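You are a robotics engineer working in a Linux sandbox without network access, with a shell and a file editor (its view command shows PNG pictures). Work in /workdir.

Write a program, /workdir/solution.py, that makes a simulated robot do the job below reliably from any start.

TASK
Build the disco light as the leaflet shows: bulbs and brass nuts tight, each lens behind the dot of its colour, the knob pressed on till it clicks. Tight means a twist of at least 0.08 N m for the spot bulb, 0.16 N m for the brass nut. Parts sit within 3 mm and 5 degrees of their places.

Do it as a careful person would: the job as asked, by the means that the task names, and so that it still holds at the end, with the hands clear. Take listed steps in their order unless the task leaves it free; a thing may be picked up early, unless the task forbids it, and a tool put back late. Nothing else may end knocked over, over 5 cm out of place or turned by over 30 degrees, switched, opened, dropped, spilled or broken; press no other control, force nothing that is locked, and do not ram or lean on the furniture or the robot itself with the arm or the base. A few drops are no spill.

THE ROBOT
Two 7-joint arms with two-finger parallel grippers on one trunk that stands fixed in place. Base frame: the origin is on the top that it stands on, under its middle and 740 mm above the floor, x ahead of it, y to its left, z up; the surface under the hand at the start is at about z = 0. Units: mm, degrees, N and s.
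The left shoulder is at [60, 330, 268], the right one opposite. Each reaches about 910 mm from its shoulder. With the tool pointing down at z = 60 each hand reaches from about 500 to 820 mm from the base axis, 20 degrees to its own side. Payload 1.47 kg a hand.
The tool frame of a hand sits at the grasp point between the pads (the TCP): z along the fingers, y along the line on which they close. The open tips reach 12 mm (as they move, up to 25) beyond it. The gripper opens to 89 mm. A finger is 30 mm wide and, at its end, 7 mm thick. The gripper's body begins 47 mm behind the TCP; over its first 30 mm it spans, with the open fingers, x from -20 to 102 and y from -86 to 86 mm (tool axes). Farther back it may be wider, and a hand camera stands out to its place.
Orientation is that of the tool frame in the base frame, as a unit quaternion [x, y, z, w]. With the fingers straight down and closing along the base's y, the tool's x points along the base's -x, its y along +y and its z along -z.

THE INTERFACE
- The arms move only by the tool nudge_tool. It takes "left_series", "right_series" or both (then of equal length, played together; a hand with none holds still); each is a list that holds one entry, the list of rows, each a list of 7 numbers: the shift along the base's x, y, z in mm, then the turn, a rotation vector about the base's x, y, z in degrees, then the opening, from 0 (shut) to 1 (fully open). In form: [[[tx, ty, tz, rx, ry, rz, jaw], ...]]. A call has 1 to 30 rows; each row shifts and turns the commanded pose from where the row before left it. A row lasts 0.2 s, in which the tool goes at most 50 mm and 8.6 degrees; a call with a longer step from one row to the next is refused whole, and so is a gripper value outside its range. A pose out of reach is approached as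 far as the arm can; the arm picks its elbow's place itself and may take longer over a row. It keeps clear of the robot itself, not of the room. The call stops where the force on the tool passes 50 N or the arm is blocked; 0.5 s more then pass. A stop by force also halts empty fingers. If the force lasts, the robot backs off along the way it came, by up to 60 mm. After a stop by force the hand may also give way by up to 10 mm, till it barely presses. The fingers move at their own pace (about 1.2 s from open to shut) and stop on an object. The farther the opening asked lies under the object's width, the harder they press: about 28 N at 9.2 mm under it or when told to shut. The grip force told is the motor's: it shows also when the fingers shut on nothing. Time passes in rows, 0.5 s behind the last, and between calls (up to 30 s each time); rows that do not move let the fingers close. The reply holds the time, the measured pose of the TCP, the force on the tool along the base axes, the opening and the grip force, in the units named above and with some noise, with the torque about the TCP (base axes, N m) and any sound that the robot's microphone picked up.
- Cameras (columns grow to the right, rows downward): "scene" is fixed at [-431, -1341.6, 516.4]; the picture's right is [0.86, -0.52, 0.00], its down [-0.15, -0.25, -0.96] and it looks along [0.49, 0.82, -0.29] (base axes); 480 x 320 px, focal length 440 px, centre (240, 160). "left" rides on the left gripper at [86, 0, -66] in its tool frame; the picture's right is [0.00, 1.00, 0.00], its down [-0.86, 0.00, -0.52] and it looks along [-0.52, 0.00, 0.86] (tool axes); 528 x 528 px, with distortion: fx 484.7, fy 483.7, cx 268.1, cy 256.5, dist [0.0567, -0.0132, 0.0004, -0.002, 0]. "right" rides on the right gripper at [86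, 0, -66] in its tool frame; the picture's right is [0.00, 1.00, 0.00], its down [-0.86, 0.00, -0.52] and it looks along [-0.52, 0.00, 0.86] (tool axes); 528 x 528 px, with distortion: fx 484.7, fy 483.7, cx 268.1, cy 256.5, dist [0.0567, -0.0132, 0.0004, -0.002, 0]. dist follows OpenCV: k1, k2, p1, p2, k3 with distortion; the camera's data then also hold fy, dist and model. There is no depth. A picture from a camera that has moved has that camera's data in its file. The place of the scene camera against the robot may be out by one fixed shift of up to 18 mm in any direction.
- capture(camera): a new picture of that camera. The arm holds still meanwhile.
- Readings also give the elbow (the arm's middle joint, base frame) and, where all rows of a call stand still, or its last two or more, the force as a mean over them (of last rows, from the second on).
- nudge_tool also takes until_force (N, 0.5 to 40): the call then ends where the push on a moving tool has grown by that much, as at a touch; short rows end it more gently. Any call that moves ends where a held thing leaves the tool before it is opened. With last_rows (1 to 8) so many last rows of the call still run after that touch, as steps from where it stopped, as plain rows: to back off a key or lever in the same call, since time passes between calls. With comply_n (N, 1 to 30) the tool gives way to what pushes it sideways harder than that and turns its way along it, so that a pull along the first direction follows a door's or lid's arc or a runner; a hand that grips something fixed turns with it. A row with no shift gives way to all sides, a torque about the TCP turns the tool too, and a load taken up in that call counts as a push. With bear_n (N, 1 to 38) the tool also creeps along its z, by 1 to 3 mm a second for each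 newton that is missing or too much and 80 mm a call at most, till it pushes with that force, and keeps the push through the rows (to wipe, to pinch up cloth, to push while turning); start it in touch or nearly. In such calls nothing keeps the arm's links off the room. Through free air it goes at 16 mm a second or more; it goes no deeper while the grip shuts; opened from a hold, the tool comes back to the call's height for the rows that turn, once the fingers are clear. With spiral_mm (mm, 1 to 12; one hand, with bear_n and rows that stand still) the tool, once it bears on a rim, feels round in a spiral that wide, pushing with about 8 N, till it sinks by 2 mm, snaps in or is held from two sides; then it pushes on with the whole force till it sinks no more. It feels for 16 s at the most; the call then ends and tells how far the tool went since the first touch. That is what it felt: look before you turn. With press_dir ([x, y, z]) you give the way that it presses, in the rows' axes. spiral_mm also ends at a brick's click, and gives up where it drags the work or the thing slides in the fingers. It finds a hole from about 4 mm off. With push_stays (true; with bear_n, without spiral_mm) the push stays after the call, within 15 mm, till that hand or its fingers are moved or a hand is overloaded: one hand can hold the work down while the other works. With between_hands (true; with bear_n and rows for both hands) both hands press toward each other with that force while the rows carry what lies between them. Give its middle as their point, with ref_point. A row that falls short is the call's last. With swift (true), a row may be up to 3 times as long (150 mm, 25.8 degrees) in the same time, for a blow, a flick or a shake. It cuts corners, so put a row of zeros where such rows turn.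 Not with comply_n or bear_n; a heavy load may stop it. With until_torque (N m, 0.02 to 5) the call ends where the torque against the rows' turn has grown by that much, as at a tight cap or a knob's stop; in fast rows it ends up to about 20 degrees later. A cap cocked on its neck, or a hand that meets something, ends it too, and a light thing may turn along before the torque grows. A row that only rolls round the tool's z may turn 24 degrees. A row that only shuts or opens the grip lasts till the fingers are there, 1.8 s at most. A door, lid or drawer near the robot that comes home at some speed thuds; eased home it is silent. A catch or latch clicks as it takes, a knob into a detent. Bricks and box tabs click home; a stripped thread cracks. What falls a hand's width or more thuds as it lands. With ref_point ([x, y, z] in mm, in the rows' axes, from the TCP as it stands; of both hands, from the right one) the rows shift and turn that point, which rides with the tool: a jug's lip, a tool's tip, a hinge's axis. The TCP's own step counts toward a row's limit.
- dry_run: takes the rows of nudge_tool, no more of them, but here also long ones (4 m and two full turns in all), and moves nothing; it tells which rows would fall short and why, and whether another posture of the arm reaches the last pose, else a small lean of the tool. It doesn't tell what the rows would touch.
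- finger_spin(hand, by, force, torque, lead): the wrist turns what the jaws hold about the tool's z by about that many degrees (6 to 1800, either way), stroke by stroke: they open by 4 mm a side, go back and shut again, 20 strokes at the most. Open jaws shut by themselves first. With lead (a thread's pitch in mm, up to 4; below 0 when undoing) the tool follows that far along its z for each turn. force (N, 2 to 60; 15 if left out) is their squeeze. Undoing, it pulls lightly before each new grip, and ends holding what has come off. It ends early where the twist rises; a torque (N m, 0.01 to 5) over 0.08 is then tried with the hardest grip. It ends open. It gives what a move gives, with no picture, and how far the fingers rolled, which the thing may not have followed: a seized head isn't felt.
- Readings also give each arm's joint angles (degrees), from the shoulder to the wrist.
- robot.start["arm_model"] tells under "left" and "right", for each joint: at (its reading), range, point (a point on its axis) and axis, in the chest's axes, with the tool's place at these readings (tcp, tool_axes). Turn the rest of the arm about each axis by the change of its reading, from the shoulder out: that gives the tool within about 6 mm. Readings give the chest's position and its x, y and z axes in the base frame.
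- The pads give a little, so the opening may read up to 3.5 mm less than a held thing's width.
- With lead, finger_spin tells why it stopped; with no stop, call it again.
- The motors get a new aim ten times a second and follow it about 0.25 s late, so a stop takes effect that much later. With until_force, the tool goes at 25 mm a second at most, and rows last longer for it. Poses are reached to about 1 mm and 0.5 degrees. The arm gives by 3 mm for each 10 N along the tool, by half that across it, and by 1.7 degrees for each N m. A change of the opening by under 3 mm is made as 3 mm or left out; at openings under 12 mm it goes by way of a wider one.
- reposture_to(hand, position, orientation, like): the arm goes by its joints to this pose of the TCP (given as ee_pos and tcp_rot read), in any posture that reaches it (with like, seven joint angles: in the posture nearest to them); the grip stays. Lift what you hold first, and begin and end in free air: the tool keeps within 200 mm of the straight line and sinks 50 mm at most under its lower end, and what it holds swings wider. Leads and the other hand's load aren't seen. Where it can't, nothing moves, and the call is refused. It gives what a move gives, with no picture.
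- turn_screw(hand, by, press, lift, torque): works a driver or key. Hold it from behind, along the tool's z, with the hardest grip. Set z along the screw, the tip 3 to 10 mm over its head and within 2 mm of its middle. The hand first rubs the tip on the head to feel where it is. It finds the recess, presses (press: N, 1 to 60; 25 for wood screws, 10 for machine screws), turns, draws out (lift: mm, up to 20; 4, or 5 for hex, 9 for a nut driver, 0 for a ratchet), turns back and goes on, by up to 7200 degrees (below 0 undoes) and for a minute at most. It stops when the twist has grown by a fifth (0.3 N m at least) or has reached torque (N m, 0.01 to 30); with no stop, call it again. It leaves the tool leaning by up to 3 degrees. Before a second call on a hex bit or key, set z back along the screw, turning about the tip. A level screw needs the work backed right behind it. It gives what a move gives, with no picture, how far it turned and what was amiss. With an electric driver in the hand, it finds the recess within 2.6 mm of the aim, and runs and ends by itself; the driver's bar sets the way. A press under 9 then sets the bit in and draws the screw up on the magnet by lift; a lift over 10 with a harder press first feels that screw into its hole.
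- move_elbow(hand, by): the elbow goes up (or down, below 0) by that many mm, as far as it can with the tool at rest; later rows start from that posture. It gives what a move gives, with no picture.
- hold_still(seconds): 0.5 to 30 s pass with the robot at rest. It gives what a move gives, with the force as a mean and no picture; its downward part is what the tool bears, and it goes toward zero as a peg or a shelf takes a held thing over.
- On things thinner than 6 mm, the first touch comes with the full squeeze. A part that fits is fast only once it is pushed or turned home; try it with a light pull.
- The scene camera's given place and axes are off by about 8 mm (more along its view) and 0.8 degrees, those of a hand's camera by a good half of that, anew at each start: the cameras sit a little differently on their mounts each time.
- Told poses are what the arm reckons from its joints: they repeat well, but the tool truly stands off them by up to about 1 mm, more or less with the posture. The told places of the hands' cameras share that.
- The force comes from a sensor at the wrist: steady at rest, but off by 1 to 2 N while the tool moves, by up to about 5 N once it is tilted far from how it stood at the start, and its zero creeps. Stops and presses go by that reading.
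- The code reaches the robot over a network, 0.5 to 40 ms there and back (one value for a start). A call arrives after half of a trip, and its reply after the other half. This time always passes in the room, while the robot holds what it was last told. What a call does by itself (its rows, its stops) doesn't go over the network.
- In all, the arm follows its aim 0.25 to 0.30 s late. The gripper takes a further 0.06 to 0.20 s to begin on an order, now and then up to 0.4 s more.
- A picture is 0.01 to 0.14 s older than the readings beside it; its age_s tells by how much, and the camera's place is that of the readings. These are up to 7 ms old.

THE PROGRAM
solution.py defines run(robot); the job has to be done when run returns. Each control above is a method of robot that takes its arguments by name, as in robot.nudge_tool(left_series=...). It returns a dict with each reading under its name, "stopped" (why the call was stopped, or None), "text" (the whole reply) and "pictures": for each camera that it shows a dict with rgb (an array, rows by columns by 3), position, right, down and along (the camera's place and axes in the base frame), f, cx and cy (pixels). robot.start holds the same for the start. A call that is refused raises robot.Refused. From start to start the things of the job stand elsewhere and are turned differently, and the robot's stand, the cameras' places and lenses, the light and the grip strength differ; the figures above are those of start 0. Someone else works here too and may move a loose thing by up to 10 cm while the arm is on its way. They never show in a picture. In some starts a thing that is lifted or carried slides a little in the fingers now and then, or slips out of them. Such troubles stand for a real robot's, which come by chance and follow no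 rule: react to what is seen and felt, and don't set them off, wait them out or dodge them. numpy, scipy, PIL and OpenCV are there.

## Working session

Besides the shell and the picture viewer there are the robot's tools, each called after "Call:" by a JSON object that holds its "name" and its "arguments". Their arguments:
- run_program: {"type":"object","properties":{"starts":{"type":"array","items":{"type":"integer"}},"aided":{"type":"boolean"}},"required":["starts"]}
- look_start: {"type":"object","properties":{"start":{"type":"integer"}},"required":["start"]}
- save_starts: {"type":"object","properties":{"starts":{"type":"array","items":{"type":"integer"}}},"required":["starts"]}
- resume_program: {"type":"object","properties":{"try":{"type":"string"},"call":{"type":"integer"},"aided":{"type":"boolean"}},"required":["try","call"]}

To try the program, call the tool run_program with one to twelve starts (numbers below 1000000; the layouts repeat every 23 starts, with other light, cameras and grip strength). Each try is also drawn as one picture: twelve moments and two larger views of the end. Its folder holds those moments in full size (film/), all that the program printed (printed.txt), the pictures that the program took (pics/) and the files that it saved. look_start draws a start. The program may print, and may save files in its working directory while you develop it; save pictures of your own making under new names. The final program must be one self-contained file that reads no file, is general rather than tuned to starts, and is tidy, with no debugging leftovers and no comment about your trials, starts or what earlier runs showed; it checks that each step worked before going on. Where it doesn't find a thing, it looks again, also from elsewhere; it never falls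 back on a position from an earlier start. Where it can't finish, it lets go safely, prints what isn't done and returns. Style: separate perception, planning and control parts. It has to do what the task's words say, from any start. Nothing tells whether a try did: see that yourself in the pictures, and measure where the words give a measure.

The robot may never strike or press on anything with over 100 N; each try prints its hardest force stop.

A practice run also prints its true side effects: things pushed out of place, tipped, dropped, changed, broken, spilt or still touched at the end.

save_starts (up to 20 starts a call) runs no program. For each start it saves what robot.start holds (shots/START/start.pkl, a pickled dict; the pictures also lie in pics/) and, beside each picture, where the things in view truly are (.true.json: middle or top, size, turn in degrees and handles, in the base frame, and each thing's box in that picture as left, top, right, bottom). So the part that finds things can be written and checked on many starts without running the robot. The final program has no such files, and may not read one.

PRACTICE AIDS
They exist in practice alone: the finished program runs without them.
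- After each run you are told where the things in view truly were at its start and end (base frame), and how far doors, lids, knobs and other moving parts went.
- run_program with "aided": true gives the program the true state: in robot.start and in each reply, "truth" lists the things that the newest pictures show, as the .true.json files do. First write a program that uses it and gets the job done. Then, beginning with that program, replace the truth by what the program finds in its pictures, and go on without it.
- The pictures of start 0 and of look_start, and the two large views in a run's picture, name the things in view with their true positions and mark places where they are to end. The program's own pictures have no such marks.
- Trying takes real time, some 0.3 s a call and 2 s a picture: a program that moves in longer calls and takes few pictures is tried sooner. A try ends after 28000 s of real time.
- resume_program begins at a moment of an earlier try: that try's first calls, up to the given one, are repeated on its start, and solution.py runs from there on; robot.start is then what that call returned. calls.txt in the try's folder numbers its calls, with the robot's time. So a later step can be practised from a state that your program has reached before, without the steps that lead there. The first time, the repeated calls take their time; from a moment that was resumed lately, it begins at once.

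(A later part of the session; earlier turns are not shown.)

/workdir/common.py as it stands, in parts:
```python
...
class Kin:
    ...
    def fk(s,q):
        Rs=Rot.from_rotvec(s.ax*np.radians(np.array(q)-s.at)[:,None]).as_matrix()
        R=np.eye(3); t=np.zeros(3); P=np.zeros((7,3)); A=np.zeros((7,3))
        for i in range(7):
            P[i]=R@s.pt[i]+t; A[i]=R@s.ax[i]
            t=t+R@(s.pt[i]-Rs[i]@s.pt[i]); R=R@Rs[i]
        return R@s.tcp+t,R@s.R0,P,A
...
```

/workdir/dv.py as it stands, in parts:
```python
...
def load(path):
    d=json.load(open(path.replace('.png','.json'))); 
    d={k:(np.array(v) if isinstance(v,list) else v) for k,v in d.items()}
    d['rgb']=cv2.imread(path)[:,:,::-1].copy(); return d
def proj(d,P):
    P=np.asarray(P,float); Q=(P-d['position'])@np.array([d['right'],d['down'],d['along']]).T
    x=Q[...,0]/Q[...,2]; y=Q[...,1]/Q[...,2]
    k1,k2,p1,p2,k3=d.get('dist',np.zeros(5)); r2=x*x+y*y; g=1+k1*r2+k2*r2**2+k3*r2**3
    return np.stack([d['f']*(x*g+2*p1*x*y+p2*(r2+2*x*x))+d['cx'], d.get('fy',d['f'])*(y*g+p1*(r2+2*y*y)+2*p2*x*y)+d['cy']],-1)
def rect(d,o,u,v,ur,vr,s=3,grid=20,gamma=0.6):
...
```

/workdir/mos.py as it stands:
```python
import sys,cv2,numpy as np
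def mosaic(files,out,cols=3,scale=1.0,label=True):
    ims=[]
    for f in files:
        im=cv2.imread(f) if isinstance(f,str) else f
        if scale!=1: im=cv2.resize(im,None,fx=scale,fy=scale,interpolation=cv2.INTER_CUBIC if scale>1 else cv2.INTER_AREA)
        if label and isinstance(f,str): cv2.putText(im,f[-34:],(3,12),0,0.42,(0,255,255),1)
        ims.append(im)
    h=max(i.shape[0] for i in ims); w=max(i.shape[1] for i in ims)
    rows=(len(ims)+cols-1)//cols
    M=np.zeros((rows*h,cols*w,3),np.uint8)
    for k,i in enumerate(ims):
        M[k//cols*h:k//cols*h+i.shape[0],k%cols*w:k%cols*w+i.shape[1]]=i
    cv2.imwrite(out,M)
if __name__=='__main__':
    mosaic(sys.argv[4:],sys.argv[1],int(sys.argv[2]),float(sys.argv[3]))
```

View /workdir/v/a.png

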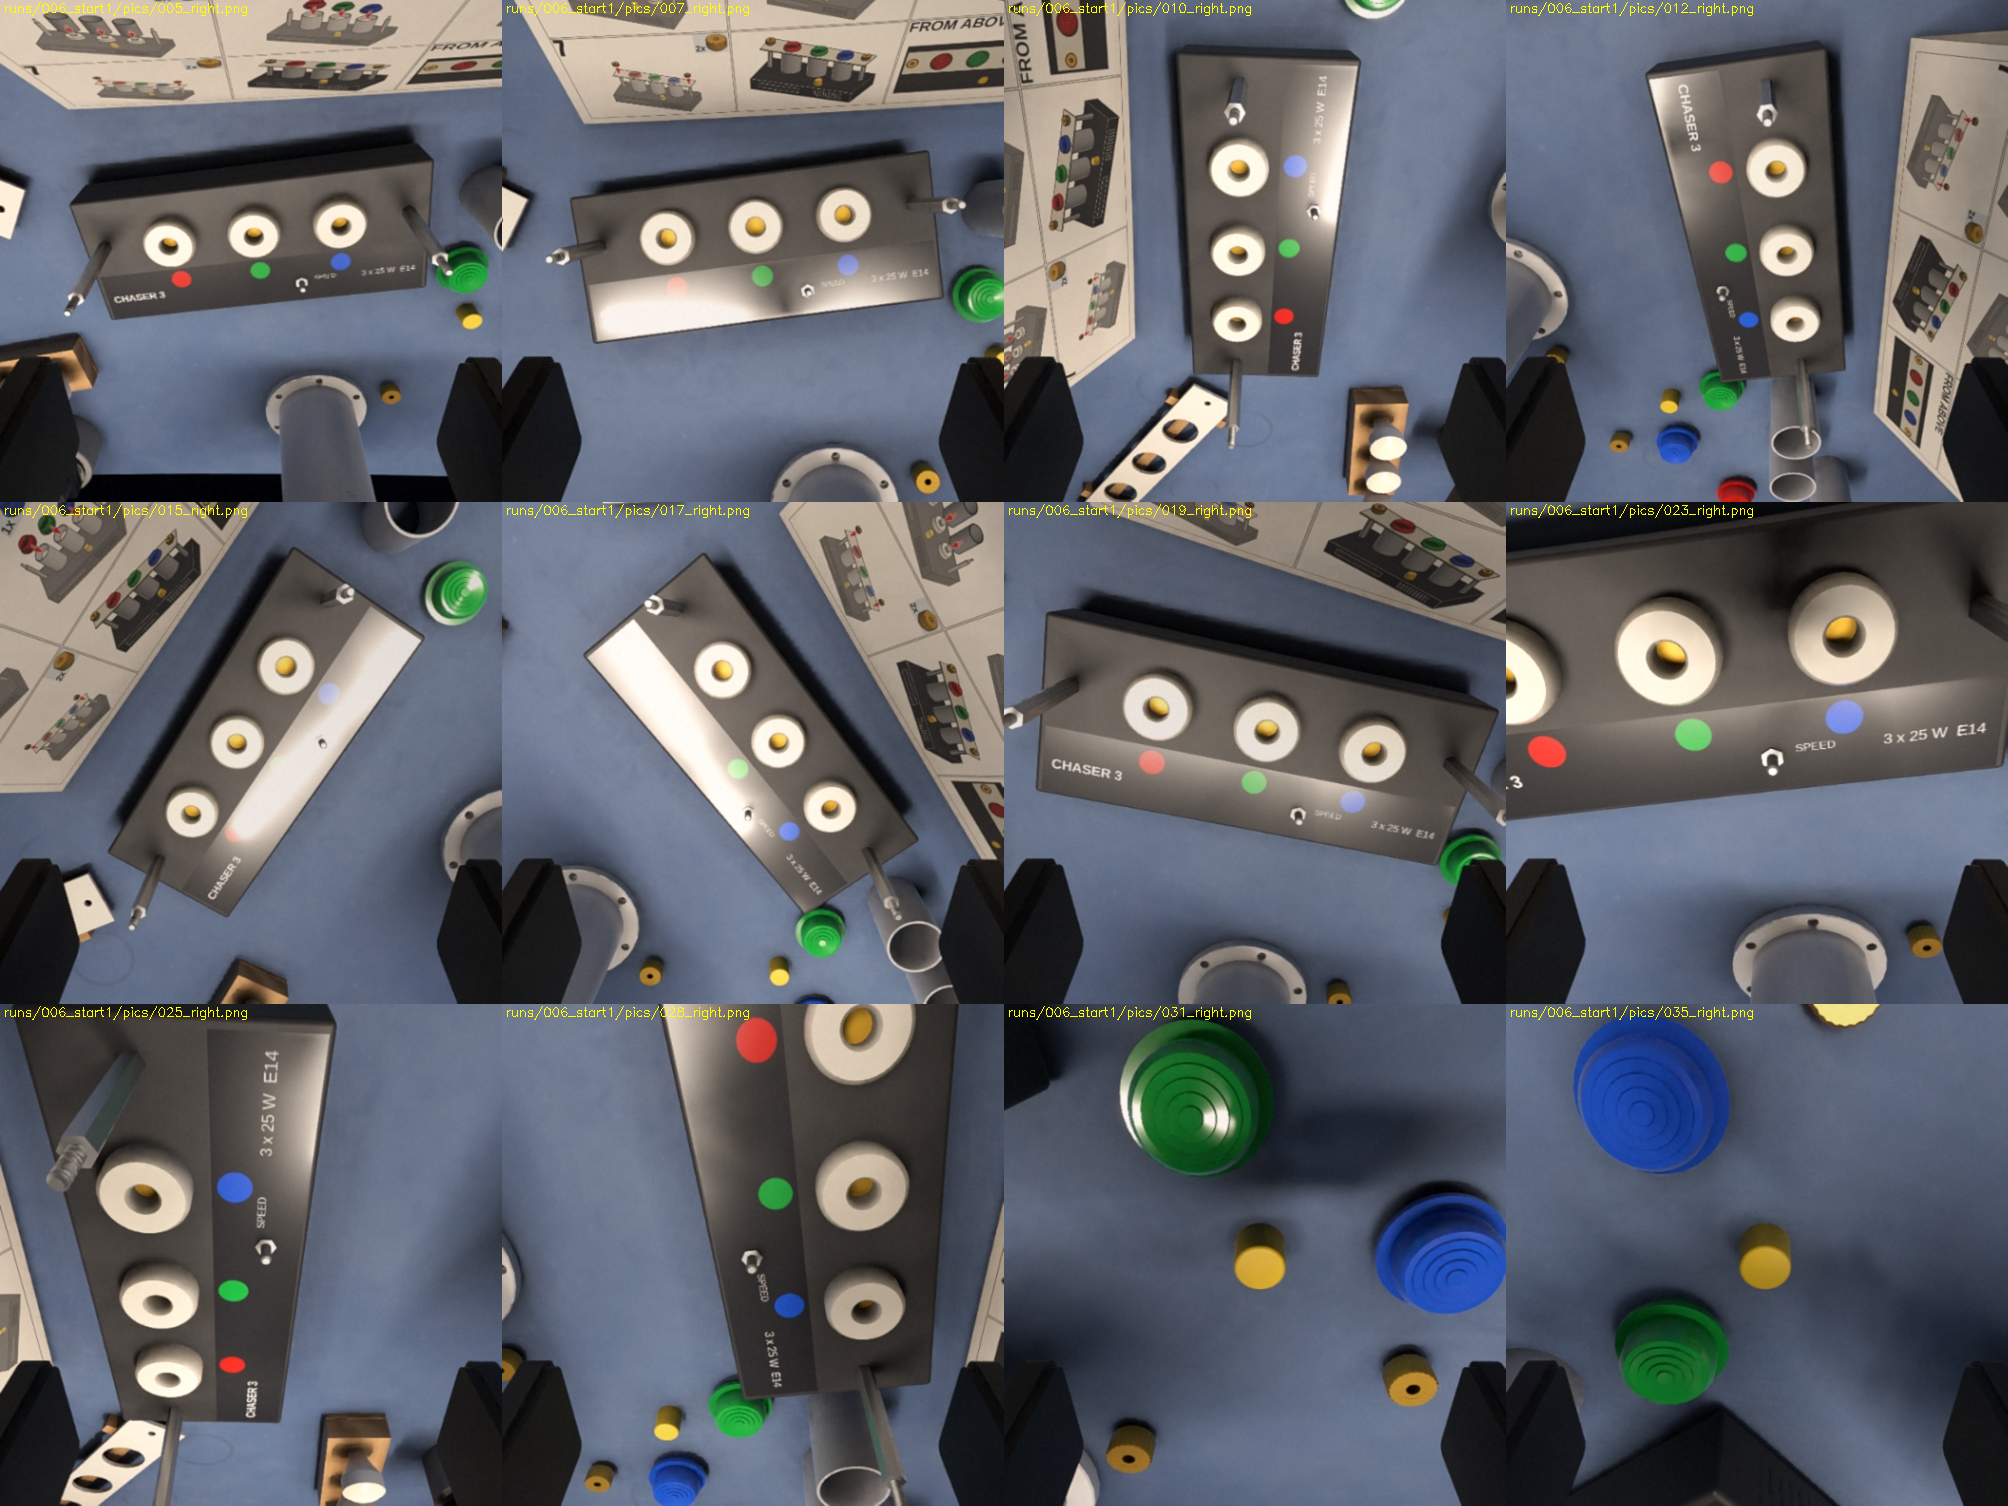

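View /workdir/v/b.png

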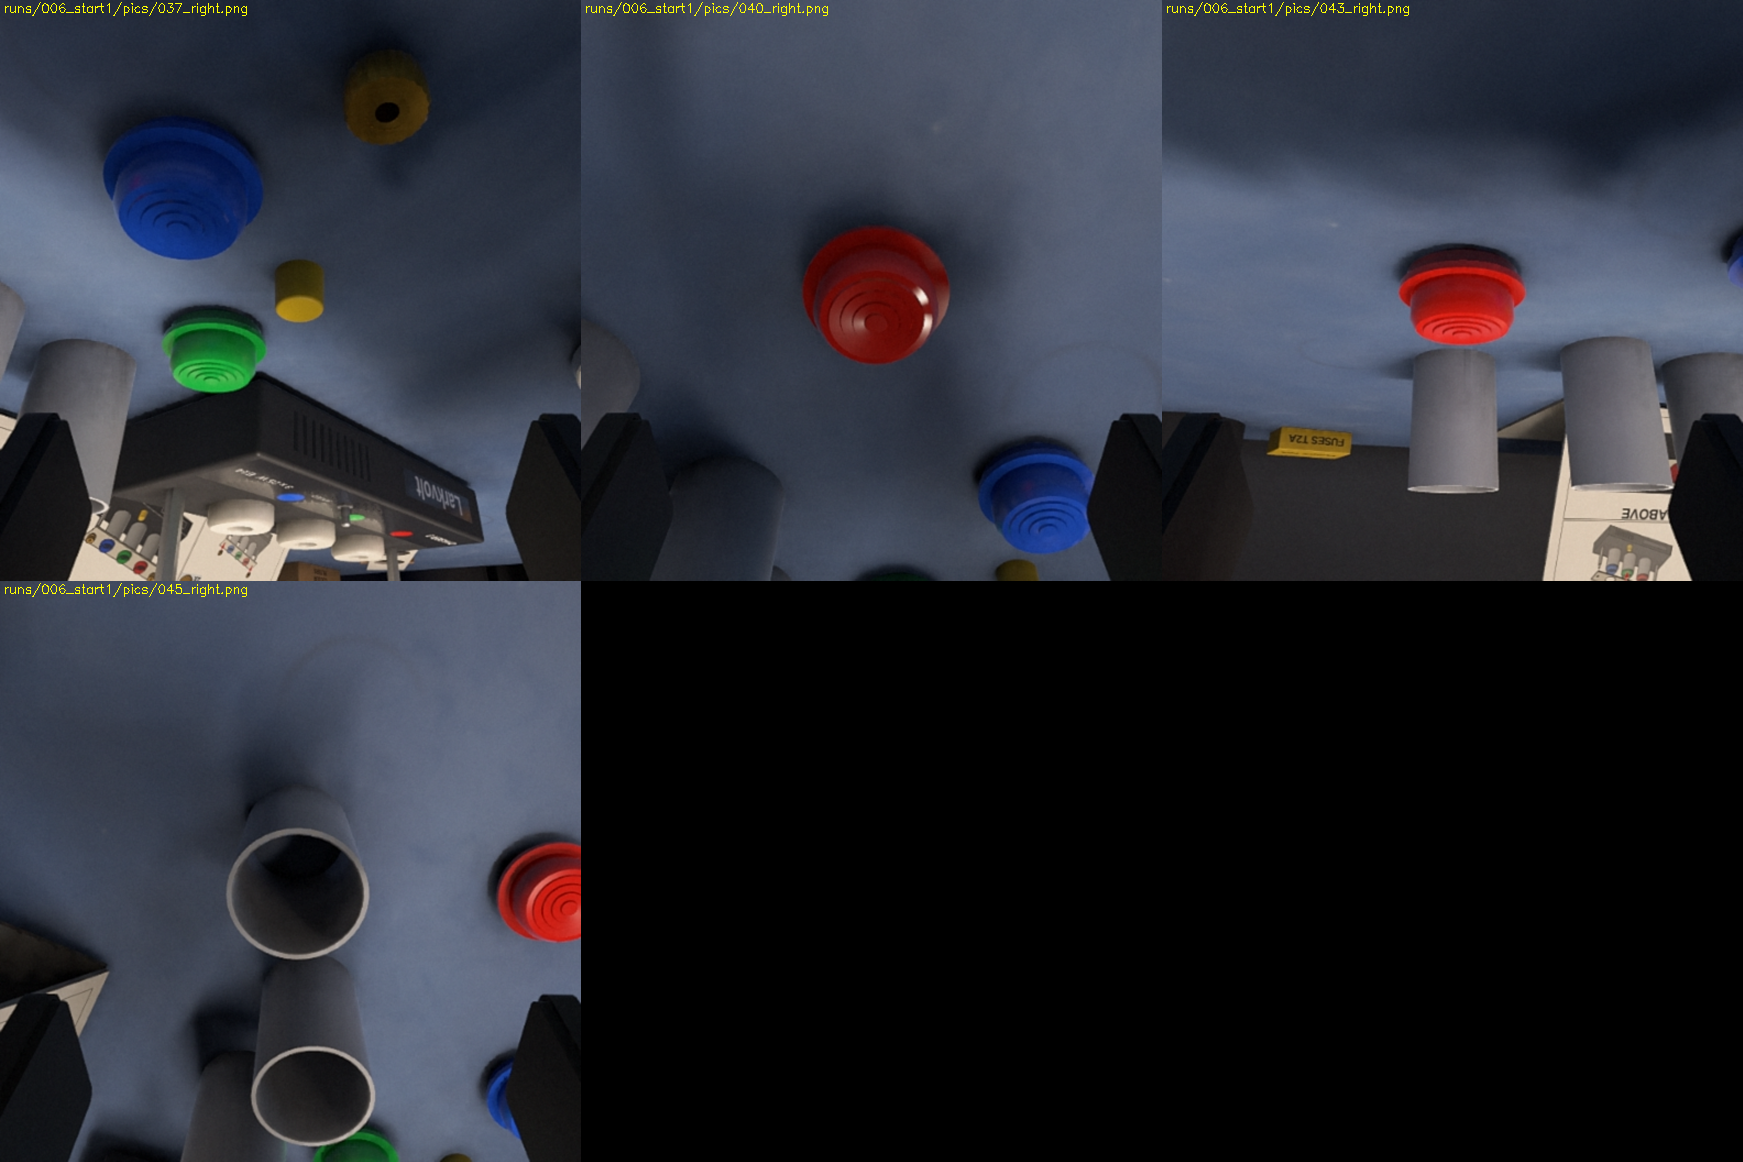

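```bash
cd /workdir; python3 - <<'E'
import pickle,numpy as np
from scipy.spatial.transform import Rotation as Rot
from common import Kin
np.set_printoptions(precision=2,suppress=True,linewidth=150)
log=pickle.load(open('runs/006_start1/log.pkl','rb'))
st=pickle.load(open('shots/1/start.pkl','rb'))
k=Kin(st['arm_model']['right'],np.array(st['chest position']))
for l in log:
    R=Rot.from_quat(l['q']).as_matrix(); p=np.array(l['p']); d=l['pic']
    C=np.array([d['right'],d['down'],d['along']]).T
    M=R.T@C
    N=np.array([[0,1,0],[-.8564,0,-.5163],[-.5163,0,.8564]]).T
    p2,R2,_,_=k.fk(l['j'])
    print(R.T@(d['position']-p),Rot.from_matrix(M@N.T).as_rotvec(degrees=True),p2-p,Rot.from_matrix(R2@R.T).as_rotvec(degrees=True),d['age_s'])
for s in range(0,8):
  st=pickle.load(open(f'shots/{s}/start.pkl','rb'))
  for h in('left','right'):
    R=Rot.from_quat(st[h+'_tcp_rot']).as_matrix(); d=st['pictures'][h];C=np.array([d['right'],d['down'],d['along']]).T
    print(s,h,R.T@(d['position']-np.array(st[h+'_ee_pos'])),Rot.from_matrix(R.T@C@N.T).as_rotvec(degrees=True),d['f'],d['fy'],d['cx'],d['cy'],d['dist'],d['rgb'].shape)
E
```

```text
[ 87.02  -0.05 -67.14] [-0.06 -0.04  0.04] [-0.22 -0.16 -0.35] [ 0.02  0.02 -0.05] 0.023
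[ 87.64  -0.12 -66.73] [-0.07 -0.04  0.03] [-0.15  0.26 -0.34] [ 0.04  0.04 -0.02] 0.042
[ 86.32  -1.01 -67.14] [-0.09  0.05 -0.05] [0.08 0.12 0.06] [-0.01  0.02  0.05] 0.051
[ 86.55   1.13 -67.22] [ 0.05 -0.11  0.02] [0.2  0.24 0.26] [ 0.06 -0.   -0.03] 0.055
[ 86.87  -1.02 -66.89] [-0.13 -0.01  0.01] [0.17 0.26 0.26] [ 0.07 -0.02 -0.09] 0.052
[ 87.25   0.62 -66.81] [-0.05 -0.12  0.01] [-0.36  0.26 -0.4 ] [-0.03  0.05  0.05] 0.022
[ 87.52   0.39 -66.84] [-0.06 -0.11  0.02] [ 0.06 -0.13 -0.32] [-0.08  0.07 -0.01] 0.024
[ 87.5   -0.55 -67.19] [-0.   -0.08 -0.07] [0.18 0.12 0.19] [ 0.06 -0.01  0.1 ] 0.047
[ 86.39  -0.88 -66.98] [ 0.04 -0.04  0.03] [ 0.09  0.01 -0.25] [ 0.05 -0.07 -0.  ] 0.04
[ 86.86   0.91 -67.34] [-0.04 -0.11 -0.  ] [0.23 0.23 0.4 ] [ 0.02 -0.12 -0.01] 0.054
[ 87.15  -0.26 -66.87] [-0.06 -0.16 -0.  ] [-0.14  0.26 -0.59] [ 0.06  0.1  -0.02] 0.053
[ 85.83  -0.82 -67.28] [ 0.01 -0.05  0.  ] [ 0.4  -0.12  0.22] [-0.02 -0.04  0.01] 0.043
[ 85.54  -0.53 -66.55] [ 0.07 -0.02 -0.05] [ 0.02  0.01 -0.29] [-0.02 -0.06  0.07] 0.055
[ 86.04  -0.63 -67.01] [-0.05 -0.    0.05] [-0.01  0.29 -0.09] [ 0.05  0.02 -0.1 ] 0.049
[ 85.12   0.05 -66.25] [ 0.08  0.01 -0.02] [ 0.48  0.61 -0.14] [-0.04  0.06  0.06] 0.031
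[ 86.91  -0.87 -66.53] [-0.08  0.02  0.03] [-0.19 -0.59 -0.48] [-0.05  0.05 -0.08] 0.037
0 left [ 86.3  -1.1 -66. ] [ 0.05 -0.    0.07] 484.7 483.7 268.1 256.5 [ 0.06 -0.01  0.   -0.    0.  ] (528, 528, 3)
0 right [ 86.6    0.77 -66.9 ] [ 0.03 -0.    0.07] 484.7 483.7 268.1 256.5 [ 0.06 -0.01  0.   -0.    0.  ] (528, 528, 3)
1 left [ 87.3   -0.47 -65.7 ] [ 0.07 -0.03 -0.04] 484.7 483.7 268.1 256.5 [ 0.06 -0.01  0.   -0.    0.  ] (528, 528, 3)
1 right [ 85.7   0.5 -67. ] [ 0.09 -0.05 -0.  ] 484.7 483.7 268.1 256.5 [ 0.06 -0.01  0.   -0.    0.  ] (528, 528, 3)
2 left [ 86.1   0.6 -66. ] [ 0.09 -0.   -0.02] 484.7 483.7 268.1 256.5 [ 0.06 -0.01  0.   -0.    0.  ] (528, 528, 3)
2 right [ 87.    -0.73 -66.6 ] [ 0.02 -0.04 -0.01] 484.7 483.7 268.1 256.5 [ 0.06 -0.01  0.   -0.    0.  ] (528, 528, 3)
3 left [ 85.27  -0.34 -66.07] [-0.1   0.05 -0.01] 484.7 483.7 268.1 256.5 [ 0.06 -0.01  0.   -0.    0.  ] (528, 528, 3)
3 right [ 87.3   0.5 -67. ] [-0.05 -0.03  0.03] 484.7 483.7 268.1 256.5 [ 0.06 -0.01  0.   -0.    0.  ] (528, 528, 3)
4 left [ 87.3  -0.8 -65.9] [ 0.07 -0.13 -0.05] 484.7 483.7 268.1 256.5 [ 0.06 -0.01  0.   -0.    0.  ] (528, 528, 3)
4 right [ 85.43   0.57 -66.63] [ 0.05 -0.18  0.01] 484.7 483.7 268.1 256.5 [ 0.06 -0.01  0.   -0.    0.  ] (528, 528, 3)
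5 left [ 86.07   0.77 -66.17] [-0.02  0.04 -0.06] 484.7 483.7 268.1 256.5 [ 0.06 -0.01  0.   -0.    0.  ] (528, 528, 3)
5 right [ 86.9  -0.7 -66.8] [ 0.01 -0.   -0.02] 484.7 483.7 268.1 256.5 [ 0.06 -0.01  0.   -0.    0.  ] (528, 528, 3)
6 left [ 85.5  -0.7 -65.7] [ 0.06 -0.07 -0.04] 484.7 483.7 268.1 256.5 [ 0.06 -0.01  0.   -0.    0.  ] (528, 528, 3)
6 right [ 87.4   0.6 -67.3] [ 0.04 -0.03 -0.02] 484.7 483.7 268.1 256.5 [ 0.06 -0.01  0.   -0.    0.  ] (528, 528, 3)
7 left [ 85.9   1.  -66. ] [-0.03 -0.07 -0.01] 484.7 483.7 268.1 256.5 [ 0.06 -0.01  0.   -0.    0.  ] (528, 528, 3)
7 right [ 87.2   -0.77 -66.9 ] [-0.1  -0.08 -0.02] 484.7 483.7 268.1 256.5 [ 0.06 -0.01  0.   -0.    0.  ] (528, 528, 3)
```

Call:
{"name": "save_starts", "arguments": {"starts": [23,24,25,26,27,28,29,30,31,32,33,34,35,36,37,38,39,40,41,42]}}

```text
shots/23: start.pkl, pics/000_scene.true.json, pics/000_right.true.json, pics/000_left.true.json
shots/24: start.pkl, pics/000_scene.true.json, pics/000_right.true.json, pics/000_left.true.json
shots/25: start.pkl, pics/000_scene.true.json, pics/000_right.true.json, pics/000_left.true.json
shots/26: start.pkl, pics/000_scene.true.json, pics/000_right.true.json, pics/000_left.true.json
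shots/27: start.pkl, pics/000_scene.true.json, pics/000_right.true.json, pics/000_left.true.json
shots/28: start.pkl, pics/000_scene.true.json, pics/000_right.true.json, pics/000_left.true.json
shots/29: start.pkl, pics/000_scene.true.json, pics/000_right.true.json, pics/000_left.true.json
shots/30: start.pkl, pics/000_scene.true.json, pics/000_right.true.json, pics/000_left.true.json
shots/31: start.pkl, pics/000_scene.true.json, pics/000_right.true.json, pics/000_left.true.json
shots/32: start.pkl, pics/000_scene.true.json, pics/000_right.true.json, pics/000_left.true.json
shots/33: start.pkl, pics/000_scene.true.json, pics/000_right.true.json, pics/000_left.true.json
shots/34: start.pkl, pics/000_scene.true.json, pics/000_right.true.json, pics/000_left.true.json
shots/35: start.pkl, pics/000_scene.true.json, pics/000_right.true.json, pics/000_left.true.json
shots/36: start.pkl, pics/000_scene.true.json, pics/000_right.true.json, pics/000_left.true.json
shots/37: start.pkl, pics/000_scene.true.json, pics/000_right.true.json, pics/000_left.true.json
shots/38: start.pkl, pics/000_scene.true.json, pics/000_right.true.json, pics/000_left.true.json
shots/39: start.pkl, pics/000_scene.true.json, pics/000_right.true.json, pics/000_left.true.json
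shots/40: start.pkl, pics/000_scene.true.json, pics/000_right.true.json, pics/000_left.true.json
shots/41: start.pkl, pics/000_scene.true.json, pics/000_right.true.json, pics/000_left.true.json
shots/42: start.pkl, pics/000_scene.true.json, pics/000_right.true.json, pics/000_left.true.json
```

```bash
cd /workdir; python3 mos.py v/a.png 7 0.52 shots/{0..41}/pics/000_right.png; python3 - <<'E'
import json,pickle
for s in (0,23,1,24,7,30):
    t=json.load(open(f'shots/{s}/pics/000_scene.true.json'))['things']
    st=pickle.load(open(f'shots/{s}/start.pkl','rb'))
    print(s,[(x['name'][:6],x['centre'][:2]) for x in t[:5]],st['pictures']['right']['f'],st['pictures']['right']['cx'],st['pictures']['right']['dist'],st['right_ee_pos'],st['left_ee_pos'])
E
```

```text
0 [('disco ', [256.0, -249.0]), ('lamp b', [375.0, -472.0]), ('red le', [169.0, -585.0]), ('lamp b', [471.0, -552.0]), ('green ', [275.0, -475.0])] 484.7 268.1 [ 0.0567 -0.0132  0.0004 -0.002   0.    ] [68.0, -730.9, 287.7] [384.2, -75.2, 303.3]
23 [('disco ', [256.0, -249.0]), ('lamp b', [375.0, -472.0]), ('red le', [169.0, -585.0]), ('lamp b', [471.0, -552.0]), ('green ', [275.0, -475.0])] 484.7 268.1 [ 0.0567 -0.0132  0.0004 -0.002   0.    ] [68.2, -730.7, 354.7] [390.6, -31.7, 332.0]
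1 [('disco ', [322.0, -253.0]), ('lamp b', [358.0, -474.0]), ('red le', [287.0, -665.0]), ('lamp b', [357.0, -548.0]), ('green ', [275.0, -465.0])] 484.7 268.1 [ 0.0567 -0.0132  0.0004 -0.002   0.    ] [68.4, -730.5, 303.7] [512.2, -19.3, 301.1]
24 [('disco ', [322.0, -253.0]), ('lamp b', [358.0, -474.0]), ('red le', [287.0, -665.0]), ('lamp b', [357.0, -548.0]), ('green ', [275.0, -465.0])] 484.7 268.1 [ 0.0567 -0.0132  0.0004 -0.002   0.    ] [67.8, -731.1, 368.8] [384.7, -73.9, 347.9]
7 [('disco ', [303.0, -187.0]), ('lamp b', [520.0, -282.0]), ('red le', [598.0, -427.0]), ('lamp b', [608.0, -315.0]), ('green ', [450.0, -345.0])] 484.7 268.1 [ 0.0567 -0.0132  0.0004 -0.002   0.    ] [368.7, -524.0, 326.9] [461.3, -32.1, 285.2]
30 [('disco ', [303.0, -187.0]), ('lamp b', [520.0, -282.0]), ('red le', [598.0, -427.0]), ('lamp b', [608.0, -315.0]), ('green ', [450.0, -345.0])] 484.7 268.1 [ 0.0567 -0.0132  0.0004 -0.002   0.    ] [385.1, -536.9, 361.2] [389.6, -38.1, 318.8]
```

View /workdir/v/a.png

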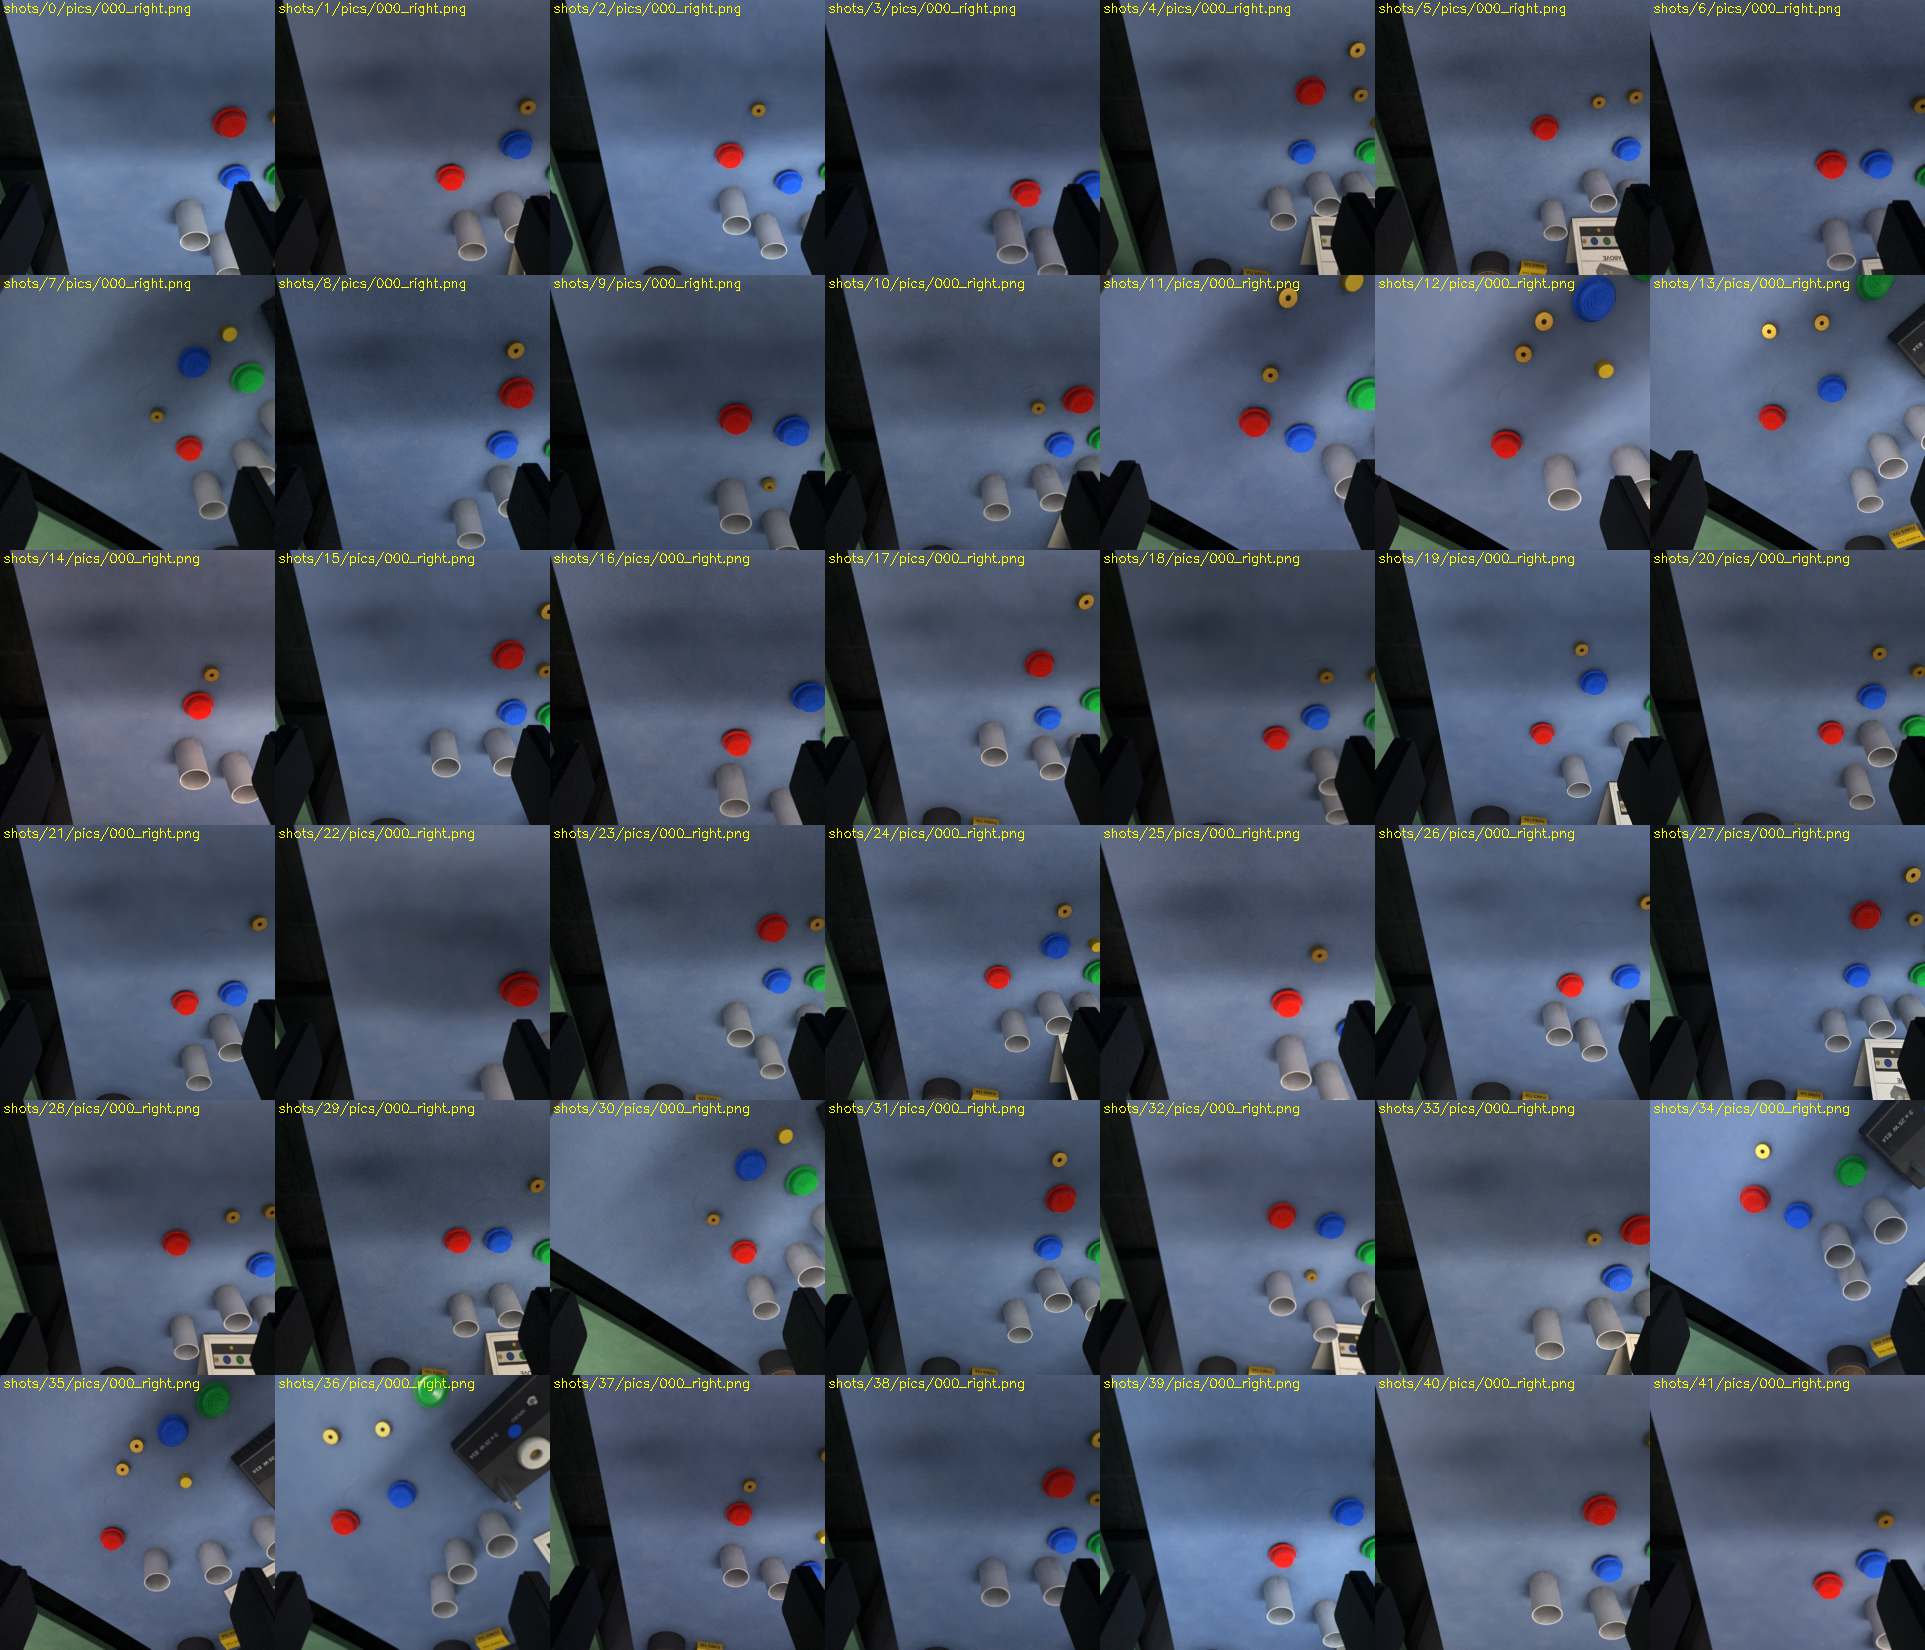

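```bash
cd /workdir; cat > ba.py <<'E'
import pickle,numpy as np,cv2,sys
from scipy.spatial.transform import Rotation as Rot
from scipy.optimize import least_squares
from scipy.ndimage import map_coordinates,gaussian_filter
from dv import proj,rect
from mos import mosaic
np.set_printoptions(precision=2,suppress=True,linewidth=170)
log=pickle.load(open('runs/006_start1/log.pkl','rb'))
def cam(l,x,mode):
    d=dict(l['pic']); C=np.array([d['right'],d['down'],d['along']]).T
    pos=np.array(d['position'])
    if mode=='tool':
        N=np.array([[0,1,0],[-.8564,0,-.5163],[-.5163,0,.8564]]).T
        pos=np.array(l['p'])+C@N.T@np.array([86,0,-66.])
    d['position']=pos+C@x[:3]; C=C@Rot.from_rotvec(x[3:6],degrees=True).as_matrix()
    d['right'],d['down'],d['along']=C.T; return d
def W(pose,P):
    c,s=np.cos(np.radians(pose[2])),np.sin(np.radians(pose[2])); P=np.array(P,float)
    return np.stack([pose[0]+c*P[...,0]-s*P[...,1],pose[1]+s*P[...,0]+c*P[...,1],P[...,2]],-1)
obs=[]
for i,l in enumerate(log[:10]):
    im=gaussian_filter(l['pic']['rgb'].astype(float),(0.7,0.7,0))
    for k in range(3):
        ch=im[...,k]-np.delete(im,k,2).max(2)
        uv=proj(l['pic'],W([322,-253,-82],[(k-1)*70,-18,45]))
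        if not(15<uv[0]<513 and 15<uv[1]<513): continue
        m=np.zeros((528,528),np.uint8); cv2.circle(m,tuple(map(int,uv)),45,1,-1)
        pk=(ch*m).max()
        if pk<70: continue
        b=((ch>pk*0.5)&(m>0)).astype(np.uint8)
        n,lab,st,ce=cv2.connectedComponentsWithStats(b); j=1+st[1:,4].argmax()
        obs.append((i,k,ce[j],st[j,4]))
print(len(obs))
res={}
for mode in('cam','tool'):
    def f(x):
        r=[]
        for i,k,uv,a in obs:
            r+=list(proj(cam(log[i],x,mode),W(x[6:9],[(k-1)*x[9],-18,x[10]]))-uv)
        return np.r_[r,x[:3]/40]
    s=least_squares(f,np.r_[np.zeros(6),322,-253,-82,70,45],loss='soft_l1',f_scale=0.5)
    print(mode,s.x,np.std(s.fun), np.sqrt(np.diag(np.linalg.inv(s.jac.T@s.jac)))*np.std(s.fun)); res[mode]=s.x
    print(s.fun[:-3].reshape(-1,2).T)
pickle.dump(res,open('ba.pkl','wb'))
E
python3 ba.py
```

```text
22
cam [  -0.69   -3.07    1.61    0.24   -0.04    0.03  317.35 -254.59  -82.33   74.82   50.58] 0.26376519522080716 [0.19 0.39 0.64 0.04 0.04 0.11 0.06 0.07 0.11 0.14 0.52]
[[ 0.28  0.21  0.13 -0.44 -0.26 -0.04  0.4  -0.11  0.03 -0.09 -0.36  0.09  0.2  -0.36 -0.12  0.32 -0.04  0.14  0.32 -0.31 -0.1   0.09]
 [-0.18 -0.2  -0.4   0.41  0.29  0.08  0.31  0.03 -0.2  -0.27  0.1  -0.14 -0.34  0.13 -0.55 -0.46  0.39  0.23 -0.05  0.59  0.26 -0.15]]
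tool [  -0.96   -3.24   -0.13    0.2     0.     -0.06  316.36 -254.66  -82.22   75.06   50.13] 0.2685143783012727 [0.2  0.37 0.67 0.04 0.04 0.12 0.06 0.07 0.11 0.14 0.47]
[[ 0.12  0.1   0.1  -0.56 -0.25 -0.02  0.43 -0.11  0.06 -0.04 -0.52  0.24  0.42 -0.65 -0.41  0.04  0.06  0.23  0.41 -0.18  0.04  0.23]
 [ 0.06  0.04 -0.16  0.2   0.26  0.05  0.24 -0.01 -0.15 -0.17 -0.1  -0.23 -0.45  0.27 -0.4  -0.31  0.07 -0.03 -0.24  0.54  0.41  0.06]]
```

```bash
cd /workdir; cat > ba2.py <<'E'
exec(open('ba.py').read().split('obs=[]')[0])
x=pickle.load(open('ba.pkl','rb'))['tool']
pose=np.r_[W(x[6:9],[0,6,0])[:2],x[8]]
D=[cam(l,x,'tool') for l in log]
ux=W(pose,[1,0,0])-W(pose,[0,0,0]); uy=W(pose,[0,1,0])-W(pose,[0,0,0])
def top(i,z,ur,vr,s,grid=10): return rect(D[i],W(pose,[0,0,z]),ux,-uy,ur,vr,s=s,grid=grid,gamma=0.8)
def side(i,c,ur,vr,s,grid=5):
    v=np.array(c)-D[i]['position']; v[2]=0; v/=np.linalg.norm(v)
    return rect(D[i],c,[v[1],-v[0],0],[0,0,-1],ur,vr,s=s,grid=grid,gamma=0.8)
if __name__=='__main__':
    print(pose)
    ims=[top(1,50,(-170,170),(-80,80),2.8),top(6,50,(-170,170),(-80,80),2.8),top(2,64,(-170,170),(-80,80),2.8),top(3,64,(-170,170),(-80,80),2.8),top(2,147,(-170,170),(-80,80),2.8),top(3,147,(-170,170),(-80,80),2.8)]
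    mosaic(ims,'v/a.png',2,1)
E
python3 ba2.py
```

```text
[ 322.31 -253.84  -82.22]
```

View /workdir/v/a.png

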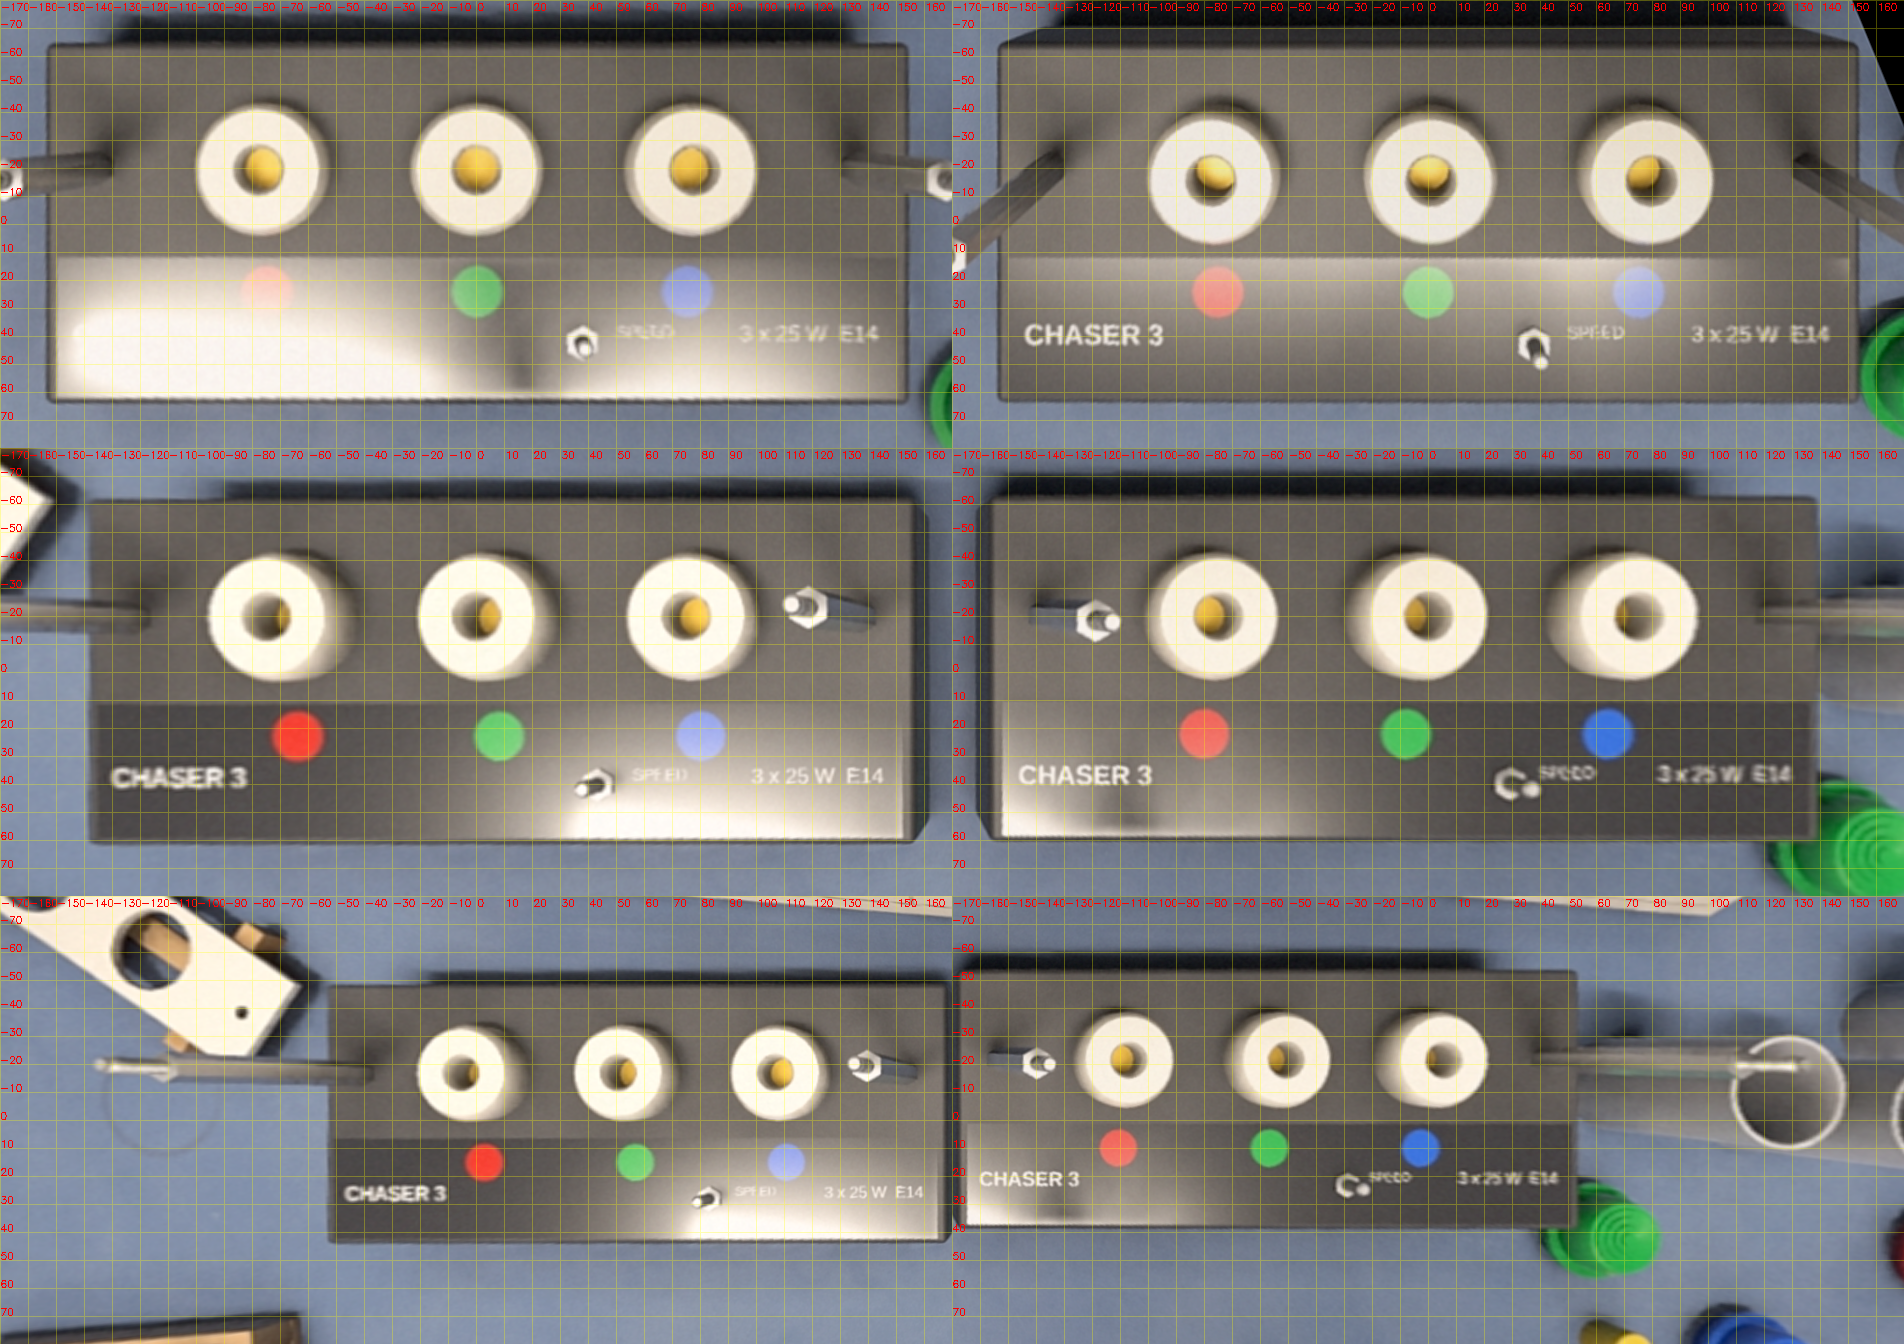

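```bash
cd /workdir; python3 - <<'E'
from ba2 import *
ims=[side(12,W(pose,[37.5,-42,0]),(-25,25),(-85,-35),7),side(12,W(pose,[75,20,0]),(-35,35),(-85,-35),7),side(14,[287,-665,0],(-35,35),(-45,15),7),side(12,[214,-487,0],(-25,25),(-35,15),7)]
ims+=[top(7,65,(22,52),(27,57),13,2),top(8,65,(22,52),(27,57),13,2),top(9,65,(22,52),(27,57),13,2),top(6,65,(22,52),(27,57),13,2)]
ims+=[top(8,147,(120,150),(-35,-5),13,2),top(2,130,(120,150),(-35,-5),13,2),top(4,130,(120,150),(-35,-5),13,2),top(8,130,(120,150),(-35,-5),13,2)]
ims+=[top(7,64,(45,105),(-50,10),7,5),top(8,64,(45,105),(-50,10),7,5),rect(D[15],[409,-624,76],[1,0,0],[0,-1,0],(-32,32),(-32,32),7,5),rect(D[13],[287,-665,29],[1,0,0],[0,-1,0],(-32,32),(-32,32),7,5)]
mosaic(ims,'v/a.png',4,1)
E
```

```text
(no output)
```

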